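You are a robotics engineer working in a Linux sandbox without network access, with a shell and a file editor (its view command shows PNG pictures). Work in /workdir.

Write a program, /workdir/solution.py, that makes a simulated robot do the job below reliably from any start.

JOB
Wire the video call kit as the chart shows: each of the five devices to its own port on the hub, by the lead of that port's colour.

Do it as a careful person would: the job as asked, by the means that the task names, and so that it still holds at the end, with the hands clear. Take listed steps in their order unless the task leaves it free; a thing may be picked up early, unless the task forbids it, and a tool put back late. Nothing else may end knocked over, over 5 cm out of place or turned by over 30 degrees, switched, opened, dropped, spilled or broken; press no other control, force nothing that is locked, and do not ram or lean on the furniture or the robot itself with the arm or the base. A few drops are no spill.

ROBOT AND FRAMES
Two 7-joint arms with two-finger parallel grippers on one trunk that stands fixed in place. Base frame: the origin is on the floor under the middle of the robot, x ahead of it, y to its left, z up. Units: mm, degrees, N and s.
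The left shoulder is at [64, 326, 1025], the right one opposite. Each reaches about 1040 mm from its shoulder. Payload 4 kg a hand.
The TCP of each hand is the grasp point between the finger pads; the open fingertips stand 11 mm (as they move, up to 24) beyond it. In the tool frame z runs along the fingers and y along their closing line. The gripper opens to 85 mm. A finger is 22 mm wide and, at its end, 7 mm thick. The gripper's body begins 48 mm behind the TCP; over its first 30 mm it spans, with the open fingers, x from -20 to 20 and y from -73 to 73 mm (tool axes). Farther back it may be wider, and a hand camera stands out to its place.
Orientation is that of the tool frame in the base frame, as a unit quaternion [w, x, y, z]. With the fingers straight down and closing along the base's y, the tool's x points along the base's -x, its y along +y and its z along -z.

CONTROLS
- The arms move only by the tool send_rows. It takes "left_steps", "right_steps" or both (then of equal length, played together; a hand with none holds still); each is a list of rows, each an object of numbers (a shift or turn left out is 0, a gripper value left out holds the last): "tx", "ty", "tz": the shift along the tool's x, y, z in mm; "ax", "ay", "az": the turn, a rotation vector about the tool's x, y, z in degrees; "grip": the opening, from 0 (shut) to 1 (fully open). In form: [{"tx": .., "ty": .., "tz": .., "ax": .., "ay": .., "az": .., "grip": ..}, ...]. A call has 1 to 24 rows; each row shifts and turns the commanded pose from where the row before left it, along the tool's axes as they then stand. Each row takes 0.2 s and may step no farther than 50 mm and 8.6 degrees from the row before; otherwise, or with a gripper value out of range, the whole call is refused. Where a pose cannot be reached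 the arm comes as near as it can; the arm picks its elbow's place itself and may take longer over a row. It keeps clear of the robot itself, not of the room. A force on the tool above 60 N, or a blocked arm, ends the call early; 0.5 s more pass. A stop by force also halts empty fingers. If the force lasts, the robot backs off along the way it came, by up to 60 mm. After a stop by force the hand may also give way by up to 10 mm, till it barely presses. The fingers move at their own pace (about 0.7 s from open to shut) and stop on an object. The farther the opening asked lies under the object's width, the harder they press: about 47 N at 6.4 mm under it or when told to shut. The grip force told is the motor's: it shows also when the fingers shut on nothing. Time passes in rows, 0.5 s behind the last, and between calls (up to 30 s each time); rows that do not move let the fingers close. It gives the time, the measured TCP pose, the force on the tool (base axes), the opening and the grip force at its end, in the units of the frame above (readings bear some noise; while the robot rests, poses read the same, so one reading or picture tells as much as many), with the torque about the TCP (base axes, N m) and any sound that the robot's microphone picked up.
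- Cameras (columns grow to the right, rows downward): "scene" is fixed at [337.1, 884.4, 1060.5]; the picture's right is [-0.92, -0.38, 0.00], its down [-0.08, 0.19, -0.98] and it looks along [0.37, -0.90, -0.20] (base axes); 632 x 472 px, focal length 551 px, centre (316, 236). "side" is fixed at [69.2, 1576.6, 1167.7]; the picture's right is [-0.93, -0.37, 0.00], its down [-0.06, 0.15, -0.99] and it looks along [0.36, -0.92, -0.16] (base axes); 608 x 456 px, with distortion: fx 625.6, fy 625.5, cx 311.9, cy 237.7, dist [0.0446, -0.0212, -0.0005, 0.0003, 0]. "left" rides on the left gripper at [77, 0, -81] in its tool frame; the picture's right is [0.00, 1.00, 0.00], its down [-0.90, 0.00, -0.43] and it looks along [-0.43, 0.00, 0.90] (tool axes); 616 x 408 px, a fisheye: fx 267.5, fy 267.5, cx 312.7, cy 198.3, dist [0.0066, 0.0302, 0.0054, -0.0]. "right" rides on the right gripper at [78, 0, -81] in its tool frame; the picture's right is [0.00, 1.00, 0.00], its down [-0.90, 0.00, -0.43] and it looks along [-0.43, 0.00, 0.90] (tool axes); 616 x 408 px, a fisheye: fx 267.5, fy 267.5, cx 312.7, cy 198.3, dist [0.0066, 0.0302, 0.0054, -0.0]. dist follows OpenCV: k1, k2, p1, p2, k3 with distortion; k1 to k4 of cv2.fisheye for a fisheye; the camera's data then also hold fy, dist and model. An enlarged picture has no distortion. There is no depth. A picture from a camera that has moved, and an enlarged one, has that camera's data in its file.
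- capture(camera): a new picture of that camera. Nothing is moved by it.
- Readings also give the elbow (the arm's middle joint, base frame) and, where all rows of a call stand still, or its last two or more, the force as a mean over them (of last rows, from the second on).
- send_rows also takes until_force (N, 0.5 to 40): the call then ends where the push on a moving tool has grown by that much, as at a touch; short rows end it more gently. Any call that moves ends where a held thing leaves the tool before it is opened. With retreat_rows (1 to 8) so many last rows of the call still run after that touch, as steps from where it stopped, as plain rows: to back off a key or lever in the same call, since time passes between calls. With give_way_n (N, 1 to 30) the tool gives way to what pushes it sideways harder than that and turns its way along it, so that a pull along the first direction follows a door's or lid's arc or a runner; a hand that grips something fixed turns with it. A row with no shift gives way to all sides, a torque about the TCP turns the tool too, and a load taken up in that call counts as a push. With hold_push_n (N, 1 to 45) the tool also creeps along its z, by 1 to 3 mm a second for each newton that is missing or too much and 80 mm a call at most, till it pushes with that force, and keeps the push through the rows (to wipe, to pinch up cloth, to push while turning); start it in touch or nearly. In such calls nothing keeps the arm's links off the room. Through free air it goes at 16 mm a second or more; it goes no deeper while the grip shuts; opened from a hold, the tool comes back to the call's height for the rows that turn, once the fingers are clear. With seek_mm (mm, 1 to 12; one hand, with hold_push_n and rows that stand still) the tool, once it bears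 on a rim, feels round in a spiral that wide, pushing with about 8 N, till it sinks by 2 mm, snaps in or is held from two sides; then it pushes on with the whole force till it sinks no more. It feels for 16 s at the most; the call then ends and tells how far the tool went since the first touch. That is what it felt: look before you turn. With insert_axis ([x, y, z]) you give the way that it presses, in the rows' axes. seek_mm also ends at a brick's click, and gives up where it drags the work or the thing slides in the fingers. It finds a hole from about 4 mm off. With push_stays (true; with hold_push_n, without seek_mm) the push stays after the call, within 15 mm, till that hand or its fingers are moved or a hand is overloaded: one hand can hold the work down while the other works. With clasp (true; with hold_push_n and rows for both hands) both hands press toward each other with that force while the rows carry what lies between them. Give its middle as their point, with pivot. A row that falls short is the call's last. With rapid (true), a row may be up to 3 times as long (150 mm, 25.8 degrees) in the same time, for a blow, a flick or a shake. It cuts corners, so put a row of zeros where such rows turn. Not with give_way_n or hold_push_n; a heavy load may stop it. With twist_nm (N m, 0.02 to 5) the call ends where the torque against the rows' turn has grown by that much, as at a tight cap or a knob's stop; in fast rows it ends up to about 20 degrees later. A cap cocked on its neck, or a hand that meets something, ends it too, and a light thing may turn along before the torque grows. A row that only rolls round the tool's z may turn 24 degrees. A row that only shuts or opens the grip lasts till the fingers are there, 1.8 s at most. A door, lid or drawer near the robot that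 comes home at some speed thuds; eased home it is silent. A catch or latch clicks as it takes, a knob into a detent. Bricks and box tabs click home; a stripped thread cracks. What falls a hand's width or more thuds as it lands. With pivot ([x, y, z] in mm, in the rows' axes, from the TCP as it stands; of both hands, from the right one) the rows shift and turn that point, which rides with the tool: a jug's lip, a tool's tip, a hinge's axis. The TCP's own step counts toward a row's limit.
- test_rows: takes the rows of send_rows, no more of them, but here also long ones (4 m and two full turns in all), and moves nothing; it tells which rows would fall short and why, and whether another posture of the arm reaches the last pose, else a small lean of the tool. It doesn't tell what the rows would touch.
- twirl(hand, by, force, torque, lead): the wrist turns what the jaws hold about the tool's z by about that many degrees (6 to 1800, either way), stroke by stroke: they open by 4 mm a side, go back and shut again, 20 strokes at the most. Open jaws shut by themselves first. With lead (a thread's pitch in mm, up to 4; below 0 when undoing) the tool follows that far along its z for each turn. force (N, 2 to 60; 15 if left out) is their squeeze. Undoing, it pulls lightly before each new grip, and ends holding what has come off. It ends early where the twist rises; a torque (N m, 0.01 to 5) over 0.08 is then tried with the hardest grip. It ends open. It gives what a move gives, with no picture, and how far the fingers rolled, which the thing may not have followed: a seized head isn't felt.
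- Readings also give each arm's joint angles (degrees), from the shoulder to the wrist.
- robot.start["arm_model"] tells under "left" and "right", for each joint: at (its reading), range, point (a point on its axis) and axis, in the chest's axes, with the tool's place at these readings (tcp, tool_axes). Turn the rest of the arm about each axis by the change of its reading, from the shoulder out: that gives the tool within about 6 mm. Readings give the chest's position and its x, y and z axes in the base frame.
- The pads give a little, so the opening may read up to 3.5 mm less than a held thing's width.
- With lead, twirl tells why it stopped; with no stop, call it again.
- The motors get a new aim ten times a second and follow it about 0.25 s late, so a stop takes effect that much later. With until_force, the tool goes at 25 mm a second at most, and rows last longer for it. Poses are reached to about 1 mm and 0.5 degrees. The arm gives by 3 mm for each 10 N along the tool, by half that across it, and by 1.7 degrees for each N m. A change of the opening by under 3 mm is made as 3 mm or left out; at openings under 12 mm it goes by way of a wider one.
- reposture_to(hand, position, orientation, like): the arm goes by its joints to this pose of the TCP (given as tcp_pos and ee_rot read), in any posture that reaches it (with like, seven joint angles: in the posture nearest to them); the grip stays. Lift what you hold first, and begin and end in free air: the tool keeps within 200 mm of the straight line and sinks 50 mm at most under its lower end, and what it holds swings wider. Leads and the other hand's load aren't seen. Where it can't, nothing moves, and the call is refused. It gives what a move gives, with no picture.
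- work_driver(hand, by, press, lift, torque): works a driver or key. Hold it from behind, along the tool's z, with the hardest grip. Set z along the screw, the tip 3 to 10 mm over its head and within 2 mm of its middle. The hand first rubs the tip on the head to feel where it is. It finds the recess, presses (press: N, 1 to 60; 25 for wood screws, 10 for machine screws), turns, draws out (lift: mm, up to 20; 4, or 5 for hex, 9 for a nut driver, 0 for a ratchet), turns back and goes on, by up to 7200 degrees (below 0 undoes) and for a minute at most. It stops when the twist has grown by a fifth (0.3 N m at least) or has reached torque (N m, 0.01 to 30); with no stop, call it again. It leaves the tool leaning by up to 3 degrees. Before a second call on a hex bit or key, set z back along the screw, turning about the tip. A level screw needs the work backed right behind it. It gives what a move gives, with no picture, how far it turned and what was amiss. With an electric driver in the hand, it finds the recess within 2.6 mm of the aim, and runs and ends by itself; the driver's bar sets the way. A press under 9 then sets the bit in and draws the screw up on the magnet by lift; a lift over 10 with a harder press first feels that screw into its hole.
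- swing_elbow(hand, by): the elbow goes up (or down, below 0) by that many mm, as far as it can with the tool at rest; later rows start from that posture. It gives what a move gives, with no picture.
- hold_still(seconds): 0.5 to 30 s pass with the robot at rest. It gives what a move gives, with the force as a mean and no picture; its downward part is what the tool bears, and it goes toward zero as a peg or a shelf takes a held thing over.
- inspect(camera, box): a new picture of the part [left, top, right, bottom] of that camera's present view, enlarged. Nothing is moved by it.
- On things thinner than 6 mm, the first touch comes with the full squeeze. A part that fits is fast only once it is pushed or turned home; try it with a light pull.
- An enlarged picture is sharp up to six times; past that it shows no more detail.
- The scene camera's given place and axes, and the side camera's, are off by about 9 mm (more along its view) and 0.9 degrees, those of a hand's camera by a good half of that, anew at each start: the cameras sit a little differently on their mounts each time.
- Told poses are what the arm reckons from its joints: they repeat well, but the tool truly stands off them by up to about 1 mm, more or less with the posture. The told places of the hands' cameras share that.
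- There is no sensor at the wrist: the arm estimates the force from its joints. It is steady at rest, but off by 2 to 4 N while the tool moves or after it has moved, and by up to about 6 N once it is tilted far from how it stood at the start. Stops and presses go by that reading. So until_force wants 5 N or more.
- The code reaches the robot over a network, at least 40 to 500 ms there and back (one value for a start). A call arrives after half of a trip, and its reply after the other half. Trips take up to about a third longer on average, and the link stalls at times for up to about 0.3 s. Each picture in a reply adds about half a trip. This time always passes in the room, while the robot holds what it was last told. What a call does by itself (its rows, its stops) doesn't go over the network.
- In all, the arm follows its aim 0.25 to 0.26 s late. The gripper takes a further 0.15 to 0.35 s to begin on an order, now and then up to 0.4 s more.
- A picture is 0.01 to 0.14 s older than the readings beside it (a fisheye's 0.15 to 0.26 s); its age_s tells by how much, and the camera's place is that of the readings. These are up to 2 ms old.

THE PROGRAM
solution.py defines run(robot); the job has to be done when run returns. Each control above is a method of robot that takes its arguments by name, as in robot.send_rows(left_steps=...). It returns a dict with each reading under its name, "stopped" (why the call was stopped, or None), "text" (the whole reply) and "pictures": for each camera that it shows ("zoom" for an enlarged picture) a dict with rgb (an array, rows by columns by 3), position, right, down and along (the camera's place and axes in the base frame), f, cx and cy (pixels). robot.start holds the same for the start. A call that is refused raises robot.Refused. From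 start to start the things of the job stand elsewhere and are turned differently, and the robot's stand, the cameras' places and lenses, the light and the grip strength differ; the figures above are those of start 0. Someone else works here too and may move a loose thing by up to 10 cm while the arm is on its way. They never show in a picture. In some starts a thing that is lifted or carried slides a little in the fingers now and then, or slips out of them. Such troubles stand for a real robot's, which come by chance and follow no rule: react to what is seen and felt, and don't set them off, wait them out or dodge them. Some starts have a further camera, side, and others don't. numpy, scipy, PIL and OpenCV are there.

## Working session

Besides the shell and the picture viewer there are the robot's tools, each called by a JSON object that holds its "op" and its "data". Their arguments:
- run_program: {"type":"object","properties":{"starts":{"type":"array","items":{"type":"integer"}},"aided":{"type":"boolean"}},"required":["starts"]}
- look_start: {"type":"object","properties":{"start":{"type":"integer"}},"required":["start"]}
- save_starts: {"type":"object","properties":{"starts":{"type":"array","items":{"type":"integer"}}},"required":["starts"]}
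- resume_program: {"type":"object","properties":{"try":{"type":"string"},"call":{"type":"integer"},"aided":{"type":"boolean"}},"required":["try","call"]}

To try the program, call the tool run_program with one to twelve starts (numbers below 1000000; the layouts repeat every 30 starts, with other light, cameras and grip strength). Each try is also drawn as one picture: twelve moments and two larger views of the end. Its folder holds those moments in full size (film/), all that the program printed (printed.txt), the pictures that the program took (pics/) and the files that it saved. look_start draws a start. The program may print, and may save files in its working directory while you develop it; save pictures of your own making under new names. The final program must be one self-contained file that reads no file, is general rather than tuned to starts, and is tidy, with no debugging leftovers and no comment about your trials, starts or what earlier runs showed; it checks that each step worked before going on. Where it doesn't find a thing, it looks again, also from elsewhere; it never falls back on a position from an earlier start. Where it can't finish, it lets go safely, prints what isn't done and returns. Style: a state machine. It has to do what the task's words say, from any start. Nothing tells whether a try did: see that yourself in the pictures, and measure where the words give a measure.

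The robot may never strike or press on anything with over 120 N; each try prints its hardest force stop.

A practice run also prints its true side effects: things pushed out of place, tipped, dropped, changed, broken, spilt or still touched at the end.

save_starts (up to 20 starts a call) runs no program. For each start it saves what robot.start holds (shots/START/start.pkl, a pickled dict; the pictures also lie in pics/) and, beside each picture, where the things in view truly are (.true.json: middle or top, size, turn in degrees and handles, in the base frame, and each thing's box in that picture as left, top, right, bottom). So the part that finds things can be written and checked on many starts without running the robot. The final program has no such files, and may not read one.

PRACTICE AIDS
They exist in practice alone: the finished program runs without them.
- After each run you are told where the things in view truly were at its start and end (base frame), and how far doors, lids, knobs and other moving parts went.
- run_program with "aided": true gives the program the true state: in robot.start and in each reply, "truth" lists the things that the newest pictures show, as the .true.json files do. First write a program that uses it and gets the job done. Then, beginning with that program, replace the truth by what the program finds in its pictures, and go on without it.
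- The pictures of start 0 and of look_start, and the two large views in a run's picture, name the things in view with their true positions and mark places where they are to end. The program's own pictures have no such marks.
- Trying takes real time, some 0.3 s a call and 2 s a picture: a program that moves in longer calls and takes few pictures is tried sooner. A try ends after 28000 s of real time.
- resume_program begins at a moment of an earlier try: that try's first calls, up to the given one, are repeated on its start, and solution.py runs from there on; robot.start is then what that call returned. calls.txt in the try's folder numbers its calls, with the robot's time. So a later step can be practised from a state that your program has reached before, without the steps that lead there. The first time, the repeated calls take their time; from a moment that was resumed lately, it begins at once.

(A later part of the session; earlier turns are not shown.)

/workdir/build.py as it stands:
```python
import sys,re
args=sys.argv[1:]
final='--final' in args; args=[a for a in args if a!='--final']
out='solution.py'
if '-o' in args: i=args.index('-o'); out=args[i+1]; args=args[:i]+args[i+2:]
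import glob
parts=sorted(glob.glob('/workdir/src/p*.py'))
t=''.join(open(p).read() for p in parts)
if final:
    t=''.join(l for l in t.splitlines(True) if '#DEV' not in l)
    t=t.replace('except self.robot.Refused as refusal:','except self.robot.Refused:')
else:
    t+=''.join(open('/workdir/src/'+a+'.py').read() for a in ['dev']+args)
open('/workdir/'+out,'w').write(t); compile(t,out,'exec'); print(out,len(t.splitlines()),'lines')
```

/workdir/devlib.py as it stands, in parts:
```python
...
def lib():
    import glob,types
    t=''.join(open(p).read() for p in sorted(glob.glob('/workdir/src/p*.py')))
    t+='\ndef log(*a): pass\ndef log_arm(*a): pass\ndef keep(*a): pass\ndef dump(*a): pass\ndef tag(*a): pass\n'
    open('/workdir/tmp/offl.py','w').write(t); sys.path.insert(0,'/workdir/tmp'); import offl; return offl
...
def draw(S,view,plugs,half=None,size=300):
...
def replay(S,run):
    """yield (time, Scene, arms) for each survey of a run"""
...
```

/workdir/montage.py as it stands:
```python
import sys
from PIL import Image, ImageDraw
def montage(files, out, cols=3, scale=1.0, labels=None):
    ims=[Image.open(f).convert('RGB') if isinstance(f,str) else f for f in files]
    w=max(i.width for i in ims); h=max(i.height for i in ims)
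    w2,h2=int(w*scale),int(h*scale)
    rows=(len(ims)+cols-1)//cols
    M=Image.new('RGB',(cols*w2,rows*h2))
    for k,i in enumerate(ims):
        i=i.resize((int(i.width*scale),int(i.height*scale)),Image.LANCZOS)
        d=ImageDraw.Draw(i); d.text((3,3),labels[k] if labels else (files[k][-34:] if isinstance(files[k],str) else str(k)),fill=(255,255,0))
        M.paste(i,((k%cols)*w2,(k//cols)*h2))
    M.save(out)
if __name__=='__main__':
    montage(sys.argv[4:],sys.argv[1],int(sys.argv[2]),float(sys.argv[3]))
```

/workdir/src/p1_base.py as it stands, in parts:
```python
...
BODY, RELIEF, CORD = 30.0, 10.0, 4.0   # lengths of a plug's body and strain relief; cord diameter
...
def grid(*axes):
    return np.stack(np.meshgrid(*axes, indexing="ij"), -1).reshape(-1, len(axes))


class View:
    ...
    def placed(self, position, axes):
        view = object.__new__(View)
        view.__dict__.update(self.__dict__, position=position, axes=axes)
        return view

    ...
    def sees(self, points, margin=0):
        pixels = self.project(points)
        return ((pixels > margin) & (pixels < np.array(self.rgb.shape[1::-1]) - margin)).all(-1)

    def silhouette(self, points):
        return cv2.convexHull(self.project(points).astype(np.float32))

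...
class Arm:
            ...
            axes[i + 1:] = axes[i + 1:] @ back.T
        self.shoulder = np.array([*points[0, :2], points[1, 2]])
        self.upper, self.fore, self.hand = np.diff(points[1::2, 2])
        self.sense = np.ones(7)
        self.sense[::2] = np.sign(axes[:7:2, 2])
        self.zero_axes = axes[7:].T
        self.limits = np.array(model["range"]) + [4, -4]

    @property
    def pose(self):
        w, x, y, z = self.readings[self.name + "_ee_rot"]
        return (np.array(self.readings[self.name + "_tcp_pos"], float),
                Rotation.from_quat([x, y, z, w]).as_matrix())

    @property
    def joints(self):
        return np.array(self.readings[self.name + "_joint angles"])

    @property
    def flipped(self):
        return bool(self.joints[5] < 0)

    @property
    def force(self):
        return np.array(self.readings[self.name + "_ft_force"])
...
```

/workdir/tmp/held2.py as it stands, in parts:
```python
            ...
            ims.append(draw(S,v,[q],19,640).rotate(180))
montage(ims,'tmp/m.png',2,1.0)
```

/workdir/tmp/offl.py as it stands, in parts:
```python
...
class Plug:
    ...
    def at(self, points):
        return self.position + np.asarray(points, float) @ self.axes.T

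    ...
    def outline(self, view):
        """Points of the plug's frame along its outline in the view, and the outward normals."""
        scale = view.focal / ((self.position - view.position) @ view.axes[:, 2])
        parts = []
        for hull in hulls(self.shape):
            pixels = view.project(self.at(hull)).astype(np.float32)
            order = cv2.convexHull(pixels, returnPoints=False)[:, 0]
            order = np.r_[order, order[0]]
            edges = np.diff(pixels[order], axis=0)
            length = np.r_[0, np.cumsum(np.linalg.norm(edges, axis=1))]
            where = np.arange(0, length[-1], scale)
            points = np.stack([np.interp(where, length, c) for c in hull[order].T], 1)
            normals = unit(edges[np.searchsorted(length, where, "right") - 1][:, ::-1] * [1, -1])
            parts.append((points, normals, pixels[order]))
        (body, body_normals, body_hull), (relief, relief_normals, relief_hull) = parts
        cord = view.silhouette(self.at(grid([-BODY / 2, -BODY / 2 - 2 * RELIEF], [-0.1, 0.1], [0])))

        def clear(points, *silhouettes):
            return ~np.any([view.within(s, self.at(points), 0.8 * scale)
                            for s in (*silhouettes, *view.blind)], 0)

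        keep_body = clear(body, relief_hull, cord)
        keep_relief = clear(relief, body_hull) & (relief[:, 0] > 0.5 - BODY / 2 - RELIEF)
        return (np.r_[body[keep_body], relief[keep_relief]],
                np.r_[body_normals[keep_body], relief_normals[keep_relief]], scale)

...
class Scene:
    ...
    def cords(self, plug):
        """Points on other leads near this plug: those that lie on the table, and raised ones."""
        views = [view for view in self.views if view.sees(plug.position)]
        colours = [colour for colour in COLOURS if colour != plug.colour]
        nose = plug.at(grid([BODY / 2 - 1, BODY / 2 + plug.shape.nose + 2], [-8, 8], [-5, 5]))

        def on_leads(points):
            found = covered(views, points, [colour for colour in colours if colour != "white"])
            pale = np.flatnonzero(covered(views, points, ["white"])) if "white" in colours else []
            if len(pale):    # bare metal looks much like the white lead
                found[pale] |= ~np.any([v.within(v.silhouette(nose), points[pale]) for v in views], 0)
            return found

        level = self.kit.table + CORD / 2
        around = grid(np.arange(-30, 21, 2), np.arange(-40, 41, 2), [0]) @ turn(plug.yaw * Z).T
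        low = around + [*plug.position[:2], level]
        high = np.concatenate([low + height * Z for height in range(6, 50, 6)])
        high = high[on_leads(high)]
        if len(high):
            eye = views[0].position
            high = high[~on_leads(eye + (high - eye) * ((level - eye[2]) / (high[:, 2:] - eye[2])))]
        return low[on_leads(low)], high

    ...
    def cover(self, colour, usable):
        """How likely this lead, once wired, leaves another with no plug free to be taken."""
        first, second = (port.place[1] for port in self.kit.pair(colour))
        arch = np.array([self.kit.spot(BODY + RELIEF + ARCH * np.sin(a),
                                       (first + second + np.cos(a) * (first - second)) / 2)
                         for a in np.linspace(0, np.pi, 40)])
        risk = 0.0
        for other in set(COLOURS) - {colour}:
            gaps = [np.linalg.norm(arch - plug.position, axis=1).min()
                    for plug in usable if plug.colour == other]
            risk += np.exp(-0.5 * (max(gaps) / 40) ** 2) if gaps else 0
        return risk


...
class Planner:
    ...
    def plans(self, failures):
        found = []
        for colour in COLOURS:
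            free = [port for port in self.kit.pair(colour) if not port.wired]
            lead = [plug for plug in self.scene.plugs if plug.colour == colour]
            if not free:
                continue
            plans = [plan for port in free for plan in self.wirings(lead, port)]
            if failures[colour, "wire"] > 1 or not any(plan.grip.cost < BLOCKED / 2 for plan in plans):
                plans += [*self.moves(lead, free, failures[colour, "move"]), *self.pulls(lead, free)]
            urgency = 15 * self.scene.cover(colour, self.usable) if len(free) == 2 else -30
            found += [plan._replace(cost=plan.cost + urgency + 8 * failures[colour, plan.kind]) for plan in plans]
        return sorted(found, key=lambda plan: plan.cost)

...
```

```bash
                yield from self.best("move", plug, grips, [(cost + 25, route) for cost, route in routes])

    def pulls(self, lead, free):
        """Ways to draw a plug that can't be taken, or wasn't found, into the open by its cord."""
        kit, colour = self.kit, free[0].colour
        anchor = kit.mate(free[0]).place if len(free) == 1 else None
        pieces = []
        for piece in self.scene.pinches(colour):
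            if lead:
                way = min((plug.position - piece.position for plug in lead), key=np.linalg.norm)
            elif anchor is not None:
                way = piece.position - anchor
                way = unit(way) * max(kit.cord(colour) - np.linalg.norm(way), 60)
            else:
                way = 100 * piece.axes[:, 0]
            if np.linalg.norm(way) > 40 and not self.is_barred(piece):
                pieces.append((np.linalg.norm(way), piece, np.sign(way @ piece.axes[:, 0])))
        count = 0
        for length, piece, sense in sorted(pieces, key=lambda entry: entry[0]):
            piece = piece.nudged(np.array([0, 0, 0, 0, 0, 180 * (sense < 0)]))
            grips = [grip for grip in self.scene.grips(piece) if grip.cost < BLOCKED / 2]
            if not grips:
                continue
            routes = []
            for cost, spot in self.better_spots(free, piece.position[1])[:8]:
                side = piece.axes[1, 0] if anchor is None else spot[1] - anchor[1]
                ahead = np.sign(side) * kit.axes[:, 1]
                routes.append((cost + 25 + length / 15, partial(by_cord, spot, ahead, length)))
            yield from self.best("pull", piece, grips, routes)
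            count += 1
            if count == 3:
                return
EOF
python3 - <<'EOF'
p='/workdir/src/p5_job.py'; t=open(p).read()
a=t.index('    def choose(self):')
t=t[:a]+'''    def choose(self):
        if all(port.wired for port in self.kit.ports) or self.moves >= MOST_MOVES:
            return State.FINISH
        if max(arm.readings["time"] for arm in self.arms) > 2600: return State.FINISH  #DEV
        options = Planner(self.scene, self.arms, self.barred).plans(self.failures)
        for p in options[:4]: log("plan", p.kind, p.arm.name[0], p.plug.colour, p.plug.shape.kind, p.plug.position[:2].round(), "->", p.port and round(p.port.place[1]), [np.round(a[:2]) if np.ndim(a) else round(a) for a in p.route.args if isinstance(a, (np.ndarray, int, float))], "grip %.1f" % p.grip.cost, "cost %.1f" % p.cost)  #DEV
        if not options:
            self.searches += 1
            return State.SURVEY if self.searches < 3 else State.FINISH
        self.plan = options[0]
        self.moves += 1
        return State.LOOK

    def give_up(self):
        """Count this move as failed, so that the planner turns to others in time."""
        self.failures[self.plan.plug.colour, self.plan.kind] += 1
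        return State.SURVEY

    # ---- taking a plug

    def look(self):
        """Look closely at the chosen plug from two places, and plan the grip anew."""
        _, _, arm, flipped, plug, grip, route, _ = self.plan
        self.take_turn(arm)
        self.rise(arm)
        above = grip.position - 110 * grip.axes[:, 2]
        aside = above + 50 * Z - 80 * self.kit.inward
        if not arm.jump(aside + 100 * Z, grip.axes, flipped):
            self.barred.append(plug.position)
            return State.CHOOSE
        views = []
        for position in (aside, above):
            arm.move((position, grip.axes), opening=grip.opening)
            views.append(self.look_at(arm, plug.position + grid([-55, 55], [-55, 55], [0])))
        seen = self.close_look(plug, views) if all(views) else None
        if seen is None:
            return self.give_up()
        if seen.shape != plug.shape:
            self.scene.plugs[self.scene.plugs.index(plug)] = seen
            return State.CHOOSE
        way = first_reachable(arm, Scene(self.kit, views, self.scene.plugs).grips(seen), route, [flipped])
        if way is None or way[0].cost > BLOCKED + 15 * self.failures[plug.colour, "pull"] + 30 * self.searches:
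            log("barred", way and way[0].cost)  #DEV
            self.barred.append(plug.position)
            return State.CHOOSE
        self.plan = self.plan._replace(plug=seen, grip=way[0])
        log("grip", way[0].opening, way[0].held.position, "tilt %.0f lean %.0f" % tuple(np.degrees(np.arcsin(way[0].held.axes[2, :2]))), "cost %.1f" % way[0].cost)  #DEV
        return State.GRASP

    def close_look(self, plug, views):
        """The plug or piece of cord as these close pictures show it; None if it isn't there."""
        if plug.shape.kind == "cord":
            seen = cord_at(views, plug.colour, plug.position)
            return seen and seen.nudged(np.array([0, 0, 0, 0, 0, 180 * (seen.axes[:, 0] @ plug.axes[:, 0] < 0)]))
        fits = [Plug(shape, plug.position, plug.axes).fit(views, (10, 10, 6, 10, 10, 20))
                for shape in lying(plug.colour)]
        seen = max(fits, key=likelihood)
        log("close", seen.shape.kind, seen.position, "yaw %.1f pitch %.1f roll %.1f" % (seen.yaw, seen.pitch, np.degrees(np.arcsin(seen.axes[2, 1]))), [np.round(f.scores, 2).tolist() for f in fits])  #DEV
        if seen.score < 0.5:
            return None
        level = self.kit.table + seen.shape.height / 2
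        if abs(seen.position[2] - level) < 2.2 and abs(seen.pitch) < 5:
            flat = Plug(seen.shape, np.array([*seen.position[:2], level]), turn(seen.yaw * Z))
            flat = flat.fit(views, (3, 3, 0.05, 0.2, 0.1, 5), (2, 1.5))
            return flat if flat.score > seen.score - 0.15 else seen
        return seen

    def grasp(self):
        """Feel down to the table, shut the fingers, and check by width and by sight."""
        arm, plug, grip = self.plan.arm, self.plan.plug, self.plan.grip
        down = grip.axes[:, 2]
        arm.move((grip.position - 70 * down, grip.axes), opening=grip.opening)
        arm.move((grip.position - 22 * down, grip.axes), step=15)
        on_table = lowest_tip(grip.position, grip.axes, grip.opening) < self.kit.table + 0.5
        touched = not arm.move((grip.position + 7 * on_table * down, grip.axes), step=2.5, until_force=6)
        short = (grip.position - arm.pose[0]) @ down
        log("touch", touched, "short %.1f" % short)  #DEV
        if short < 6:
            felt = lowest_tip(*arm.pose, grip.opening) - self.kit.table
            if touched and abs(felt) < 2.2 and abs(plug.pitch) < 0.5:
                plug = Plug(plug.shape, plug.position + (felt + SINK) * Z, plug.axes)
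            arm.move((arm.aim[0] - touched * down, grip.axes))
            width = arm.grip(0)
            self.held = squared(plug.held(*arm.pose))
            if self.check_grip(width):
                self.tries = 0
                return State.CARRY
            arm.grip(grip.opening)
        arm.shift(-60 * down, step=15)
        return self.give_up()

    def check_grip(self, width):
        held = self.held
        log("width", width)  #DEV
        if held.shape.kind == "cord":
            return 0.5 < width < CORD + 1.5
        shape = min(lying(held.colour), key=lambda shape: abs(width - shape.width))
        if not -1.5 < width - shape.width < 1.8:
            return False
        self.held = Plug(shape, held.position + (shape.height - held.shape.height) / 2 * held.axes[:, 2], held.axes)
        seen, _ = self.see_held((5, 3, 0.2, 4, 0.3, 3))
        self.held = seen or self.held
        return seen is not None

    def see_held(self, spread):
        """The plug as seen between the fingers (None if it isn't there), and the picture."""
        arm = self.plan.arm
        position, axes = arm.pose
        expected = self.held.carried(position, axes)
        view = self.look_at(arm, expected.at(grid([-32, 36 + standoff(self.held)], [-20, 20], [-8, 8])))
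        view.blind = [view.silhouette(position + grid([-11, 11], side * (arm.opening / 2 + np.array([-0.5, 7])),
                                                      [-14, TIP]) @ axes.T) for side in (-1, 1)]
        seen = expected.fit([view], spread, (3, 2, 1.5, 1.5))
        slid = expected.fit([view], (6, 3, 4, 6, 15, 4))
        for name, p in (("held", seen), ("wide", slid)): log(name, p.colour, np.round(np.r_[(p.position - expected.position) @ expected.axes, turn_between(expected.axes, p.axes)], 1).tolist(), "tip", ((p.tip - expected.tip) @ expected.axes).round(1), "score %.2f" % p.score, "w", arm.opening)  #DEV
        dump("held", dict(shape=tuple(seen.shape), position=expected.position, axes=expected.axes))  #DEV
        if slid.score > seen.score + 0.1:
            seen = slid
        return seen.held(position, axes) if seen.score > 0.5 else None, view

    def holding(self):
        return self.plan.arm.opening > max(self.held.shape.width - 3.5, 0.5)

    def carry(self):
        """Follow the route up to its last leg; the first is guarded, as a cord may catch."""
        plan, arm = self.plan, self.plan.arm
        if self.held.shape != plan.plug.shape:
            return State.SET_DOWN
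        for number, leg in enumerate(plan.route(plan.grip._replace(held=self.held))[:-1]):
            arrived = arm.move(*leg, step=14, **({} if number else {"until_force": 16}))
            if not self.holding():
                log("LOST")  #DEV
                arm.grip(40)
                return self.give_up()
            if not arrived or not arm.arrived():
                log("STOPPED", arm.readings["stopped"])  #DEV
                return State.SET_DOWN
        return State.AIM if plan.port else State.LET_GO

    # ---- plugging in

    def aim(self):
        """Before the port, find both the plug and the hole in one picture."""
        arm, port = self.plan.arm, self.plan.port
        arm.move(before(self.kit, port.place, self.held, standoff(self.held)), step=10)
        seen, view = self.see_held((3, 3, 0.3, 4, 0.7, 3))
        if seen is None:
            return State.SET_DOWN
        if self.tries == 0 or np.linalg.norm(seen.tip - self.held.tip) > 1.2:
            self.held = seen
        hole = find_hole(view, port)
        log("hole", port.colour, None if hole is None else np.round(hole - port.place, 2).tolist())  #DEV
        self.hole = port.place if hole is None else hole
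        return State.INSERT

    def depth(self):
        return -self.kit.gap(self.held.carried(*self.plan.arm.pose).tip)

    def insert(self):
        """Touch lightly; only a nose that has entered is pushed on, until it snaps home."""
        arm, inward, nose = self.plan.arm, self.kit.inward, self.held.shape.nose
        target = self.hole + [0, *SEARCH[self.tries]]
        arm.move(before(self.kit, target, self.held, 5), step=10)
        arm.shift(target - 5 * inward - self.held.carried(*arm.pose).tip)
        for least, force, beyond in ((-99, 9, 4), (2.0, 18, 10), (4.0, 40, 28)):
            if self.depth() > least:
                arm.shift((nose + beyond - self.depth()) * inward, step=1.5 if force < 40 else 2.5, until_force=force)
                log("PUSH", self.held.colour, self.tries, force, "depth %.1f" % self.depth(), arm.heard or "-", "off", np.round(self.held.carried(*arm.pose).tip - self.hole, 1)[1:], arm.force)  #DEV
                if arm.heard and self.depth() > nose - 3:
                    return State.RELEASE
        arm.shift(-(self.depth() + 6) * inward, step=4)
        if not self.holding():
            return self.give_up()
        self.tries += 1
        return State.AIM if self.tries < len(SEARCH) else State.SET_DOWN

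    def release(self):
        """Let go, draw back, and see that the plug sits against the face."""
        arm, port = self.plan.arm, self.plan.port
        arm.move(arm.pose)
        arm.grip(self.held.shape.width + 9)
        arm.shift(-60 * arm.aim[1][:, 2], step=12)
        seat = self.kit.seat(port)
        view = self.look_at(arm, seat.at(grid([-35, 25], [-25, 25], [-12, 12])))
        view.blind = [view.silhouette(port.place + CORNERS @ self.kit.axes.T)]
        seen = seat.fit([view], (5, 2, 0.1, 0.3, 0.2, 0.3))
        log("SEAT", port.colour, np.round(seen.position - seat.position, 2).tolist(), "score %.2f" % seen.score)  #DEV
        port.wired = seen.score > 0.4
        self.searches = 0
        for kind in ("wire", "move", "pull"):
            del self.failures[port.colour, kind]
        return State.SURVEY

    # ---- putting down

    def set_down(self):
        """Take the held plug to a clear spot instead of where it was to go."""
        plan, arm = self.plan, self.plan.arm
        if not self.holding():
            return self.give_up()
        position, axes = arm.aim
        here = Grip(position + (60 if position[2] > self.kit.table + 100 else 0) * axes[:, 2], axes, 0, self.held, 0)
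        now = Plug(self.held.shape, self.held.carried(position, axes).position, plan.plug.axes)
        free = [port for port in self.kit.pair(now.colour) if not port.wired]
        routes = Planner(self.scene, self.arms, []).layings(now, self.held, free, self.failures[now.colour, "move"])
        for _, route in routes:
            if first_reachable(arm, [here], route, [arm.flipped]):
                log("lay", route.args)  #DEV
                arm.move(*route(here)[0], step=14, until_force=25)
                break
        return State.LET_GO

    def let_go(self):
        """Feel down till the table bears the plug, open, and draw back."""
        arm = self.plan.arm
        height = self.held.carried(*arm.pose).position[2] - self.kit.table
        arm.shift(-(height + 4) * Z, step=3, until_force=6)
        arm.shift(Z)
        arm.grip(self.held.shape.width + 10)
        arm.shift(-60 * arm.aim[1][:, 2], step=12)
        return self.give_up()

'''+t[t.index('    def finish(self):'):]
t=t.replace('''SEARCH = [(0, 0), (0, 1.6), (0, -1.6), (1.6, 0), (-1.6, 0), (0, 3), (0, -3), (1.6, 1.6), (-1.6, -1.6)]
''','''MOST_MOVES = 60
SINK = 0.0
SEARCH = [(0, 0), (0, 1.5), (0, -1.5), (0, 3), (0, -3), (1.3, 0), (-1.3, 0)]
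''')
t=t.replace("    SET_DOWN = auto()\n","    SET_DOWN = auto()\n    LET_GO = auto()\n")
t=t.replace("        self.moves, self.tries, self.searches = 0, 0, 0\n","        self.moves, self.tries, self.searches, self.failures = 0, 0, 0, Counter()\n")
t=t.replace('log("plug", plug.colour, plug.position,','log("plug", plug.colour, plug.shape.kind, plug.position,').replace("plugs=[(p.colour, p.position","plugs=[(tuple(p.shape), p.position")
open(p,'w').write(t)
EOF
python3 build.py
cat >> devlib.py <<'EOF'
def replay(S,run):
    """yield (time, Scene, arms) for each survey of a run"""
    st=pickle.load(open('/workdir/shots/0/start.pkl','rb')); arms=[S.Arm(None,n,st) for n in ('left','right')]
    kit=object.__new__(S.Kit); V=[]
    for k,d,last,view,t in walk(S,run):
        if k=='kit':
            kit.ports=[S.Port(c,p) for c,p in d['ports']]; kit.axes=d['axes']; kit.inward=kit.axes[:,0]; kit.table=kit.ports[0].place[2]-41.8
        if k=='pic' and d['tag']=='SURVEY': V.append(view)
        if k=='scene':
            for p,w in zip(kit.ports,d['wired']): p.wired=w
            P=[S.Plug(S.SHAPES[c] if isinstance(c,str) else S.Shape(*c),p,a,s) for c,p,a,s in d['plugs']]
            yield t,(lambda V=V,P=P: S.Scene(kit,[v() for v in V],P)),arms
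            V=[]
def showplan(p): return ' '.join(map(str,(p.kind,p.arm.name[0],p.plug.colour,p.plug.shape.kind,p.plug.position[:2].round(),'->',p.port and round(p.port.place[1]),[np.round(a[:2]) if np.ndim(a) else round(a) for a in p.route.args if isinstance(a,(np.ndarray,int,float))],'grip %.1f cost %.1f'%(p.grip.cost,p.cost)))).replace('array','')
EOF
cat > tmp/plan2.py <<'EOF'
from devlib import *
import time
S=lib()
for run,ts in (('015_start65',(127,804,1800)),('015_start251',(420,4000)),('015_start220',(1700,2000))):
    ts=list(ts); last=None
    for t,sc,arms in replay(S,run):
        if ts and t>ts[0]-20:
            ts.pop(0); sc=sc(); t0=time.time(); k=sc.kit
            sc.plugs=sum([S.find_plugs(sc.views,c,[450,-560],[704,760],k.table,[k.seat(p) for p in k.pair(c) if p.wired])[:sum(not p.wired for p in k.pair(c))] for c in S.COLOURS],[]); t1=time.time()
            pl=S.Planner(sc,arms,[p.position for p in sc.plugs if p.colour=='yellow' and t>700]).plans(S.Counter())
            print(run,t,'%.1f %.1f s'%(t1-t0,time.time()-t1),[(p.colour[0],p.shape.kind,p.position.round().tolist(),round(p.score,2)) for p in sc.plugs][:4])
            seen=set()
            for p in pl:
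                if (p.kind,p.plug.colour) not in seen: seen.add((p.kind,p.plug.colour)); print('    ',showplan(p))
EOF
./py tmp/plan2.py
```

```text
solution.py 1516 lines
015_start65 125 3.6 1.4 s [('r', 'round', [606.0, 508.0, 747.0], 1.0), ('r', 'round', [647.0, 492.0, 747.0], 1.0), ('g', 'flat', [619.0, 94.0, 749.0], 0.91), ('g', 'flat', [576.0, 87.0, 750.0], 0.88)]
     wire r green flat [619.  94.] -> -91 [] grip 0.1 cost 10.7
     wire l blue flat [646. 355.] -> 154 [] grip 4.1 cost 15.3
     wire l yellow flat [ 544. -139.] -> 318 [([560., 233.])] grip 0.7 cost 27.3
     wire r white flat [620. -34.] -> 66 [([ 579., -369.])] grip 5.2 cost 31.6
     wire l red round [606. 508.] -> 22 [([560., -63.])] grip 0.1 cost 39.1
015_start65 802 2.9 0.8 s [('r', 'round', [606.0, 508.0, 748.0], 1.0), ('r', 'round', [647.0, 492.0, 748.0], 0.99), ('y', 'flat', [581.0, 202.0, 747.0], 0.77), ('w', 'flat', [662.0, -36.0, 748.0], 0.9)]
     pull l yellow cord [502. 336.] -> None [([560., 136.]), ([-0., -1.]), 156] grip 0.7 cost 9.5
     wire r white flat [620. -11.] -> -335 [([560.,  75.])] grip 8.3 cost 19.8
     wire l red round [606. 508.] -> 22 [([ 560., -163.])] grip 0.1 cost 27.3
015_start65 1865 3.5 0.1 s [('y', 'flat', [581.0, 202.0, 748.0], 0.76), ('w', 'flat', [579.0, 72.0, 748.0], 0.86)]
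     wire l white flat [579.  72.] -> 66 [] grip 4.3 cost -23.6
015_start251 439 2.9 1.4 s [('r', 'round', [612.0, 492.0, 746.0], 1.0), ('r', 'round', [572.0, 474.0, 746.0], 1.0), ('g', 'flat', [681.0, 113.0, 749.0], 0.87), ('b', 'flat', [661.0, 285.0, 746.0], 0.93)]
     wire l green flat [681. 113.] -> 109 [] grip 13.2 cost -16.8
     wire l yellow flat [ 508. -116.] -> 317 [([560., 158.])] grip 0.2 cost 24.7
     wire r white flat [626.  33.] -> -336 [([560.,  75.])] grip 3.3 cost 33.3
     wire l blue flat [661. 285.] -> 153 [] grip 13.1 cost 38.3
     wire l red round [572. 474.] -> 21 [([ 600., -214.])] grip 0.1 cost 45.2
015_start251 4116 3.0 1.4 s [('r', 'round', [572.0, 474.0, 746.0], 1.0), ('r', 'round', [612.0, 492.0, 746.0], 1.0), ('g', 'flat', [677.0, 100.0, 749.0], 0.9), ('b', 'flat', [662.0, 271.0, 746.0], 0.94)]
     wire l green flat [677. 100.] -> 109 [] grip 4.2 cost -25.8
     wire r white flat [625.  33.] -> 65 [([ 580., -345.])] grip 3.1 cost 28.6
     wire l red round [572. 474.] -> 21 [([ 600., -214.])] grip 0.1 cost 35.6
     wire l blue flat [662. 271.] -> 153 [] grip 13.1 cost 35.8
     pull r yellow cord [ 552. -156.] -> None [([ 560., -180.]), ([0., 1.]), 40] grip 0.0 cost 48.9
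015_start220 1690 2.5 0.8 s [('b', 'on side', [559.0, 255.0, 749.0], 0.9), ('w', 'flat', [684.0, 124.0, 747.0], 0.75), ('w', 'flat', [639.0, 126.0, 747.0], 0.53)]
     move l blue on side [559. 255.] -> None [([580., 180.]), -30, -52] grip 7.1 cost 6.0
     pull l blue cord [521. 397.] -> None [([580., 197.]), ([-0., -1.]), 147] grip 12.6 cost 19.6
     pull r white cord [ 612. -126.] -> None [([ 580., -176.]), ([0., 1.]), 254] grip 0.0 cost 44.5
015_start220 1984 3.2 1.0 s [('b', 'on side', [560.0, 254.0, 749.0], 0.84), ('w', 'flat', [642.0, 116.0, 745.0], 0.63), ('w', 'on side', [685.0, 126.0, 744.0], 0.59)]
     move l blue on side [560. 254.] -> None [([580., 179.]), -30, -52] grip 2.2 cost 1.0
     pull l blue cord [527. 357.] -> None [([580., 182.]), ([-0., -1.]), 108] grip 8.3 cost 11.7
     pull r white cord [620. -70.] -> None [([ 580., -145.]), ([0., 1.]), 187] grip 3.0 cost 42.7
     move l white flat [642. 116.] -> None [([580., 166.]), 90, 0] grip 28.6 cost 60.7
```

```bash
cd /workdir && cat > tmp/w1.py <<'EOF'
from devlib import *
S=lib(); ims=[]
for run,tt in (('015_start220',1690),('015_start65',125)):
  for t,sc,arms in replay(S,run):
    if t>tt-10:
        sc=sc(); P=[p for p in sc.plugs if p.colour=='white']
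        for v in sc.views:
            if v.sees(P[0].position,25):
                ims.append(draw(S,v,P,60,300)); u=v.placed(v.position,v.axes); u.rgb=(np.dstack([v.maps['white']]*3)*255).astype(np.uint8); ims.append(draw(S,u,P,60,300))
        break
montage(ims,'tmp/m.png',6,0.8)
EOF
./py tmp/w1.py
```

```text
(no output)
```

View /workdir/tmp/m.png

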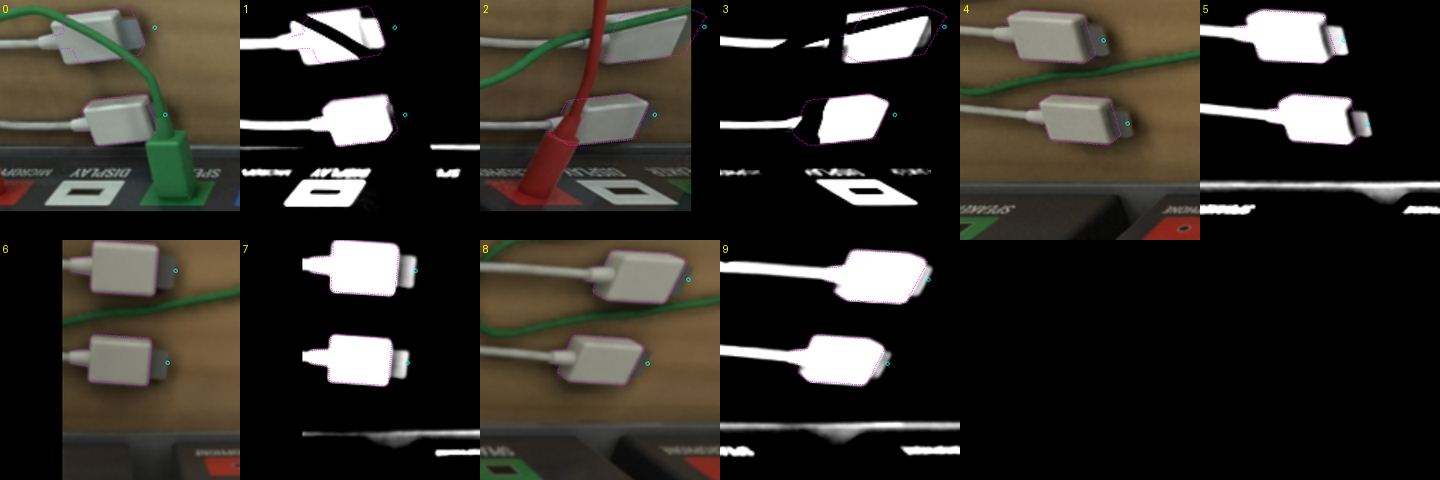

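```bash
cd /workdir && cat > edit.py <<'EOF'
def sub(f,*pairs):
    p='/workdir/src/'+f+'.py'; t=open(p).read()
    for a,b in zip(pairs[::2],pairs[1::2]):
        assert t.count(a)==1,(t.count(a),a)
        t=t.replace(a,b)
    open(p,'w').write(t)
def between(f,a,b,new):
    p='/workdir/src/'+f+'.py'; t=open(p).read(); i=t.index(a); j=t.index(b,i) if b else len(t)
    open(p,'w').write(t[:i]+new+t[j:])
EOF
./py - <<'EOF'
from edit import *
sub('p3_vision','''        keep_body = clear(body, relief_hull, cord)
''','''        metal = [view.silhouette(self.nose)] if self.colour == "white" else []
        keep_body = clear(body, relief_hull, cord, *metal)
''','''    @property
    def yaw(self):''','''    @property
    def nose(self):
        """The corners of the nose, whose bare metal looks much like the white lead."""
        half = self.shape.nose_width / 2
        across = ([-2.5, 2.5], [-half, half]) if self.shape.kind == "on side" else ([-half, half], [-2.5, 2.5])
        return self.at(grid([BODY / 2, BODY / 2 + self.shape.nose], *across))

    @property
    def yaw(self):''')
sub('p4_plan','''        nose = plug.at(grid([BODY / 2 - 1, BODY / 2 + plug.shape.nose + 2], [-8, 8], [-5, 5]))
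''','''        nose = plug.at(grid([BODY / 2 - 1, BODY / 2 + plug.shape.nose + 2], [-8, 8], [-6, 6]))
''','(max(gaps) / 40)','(max(gaps) / 50)','urgency = 15 *','urgency = 30 *')
EOF
python3 build.py
```

```text
solution.py 1524 lines
```

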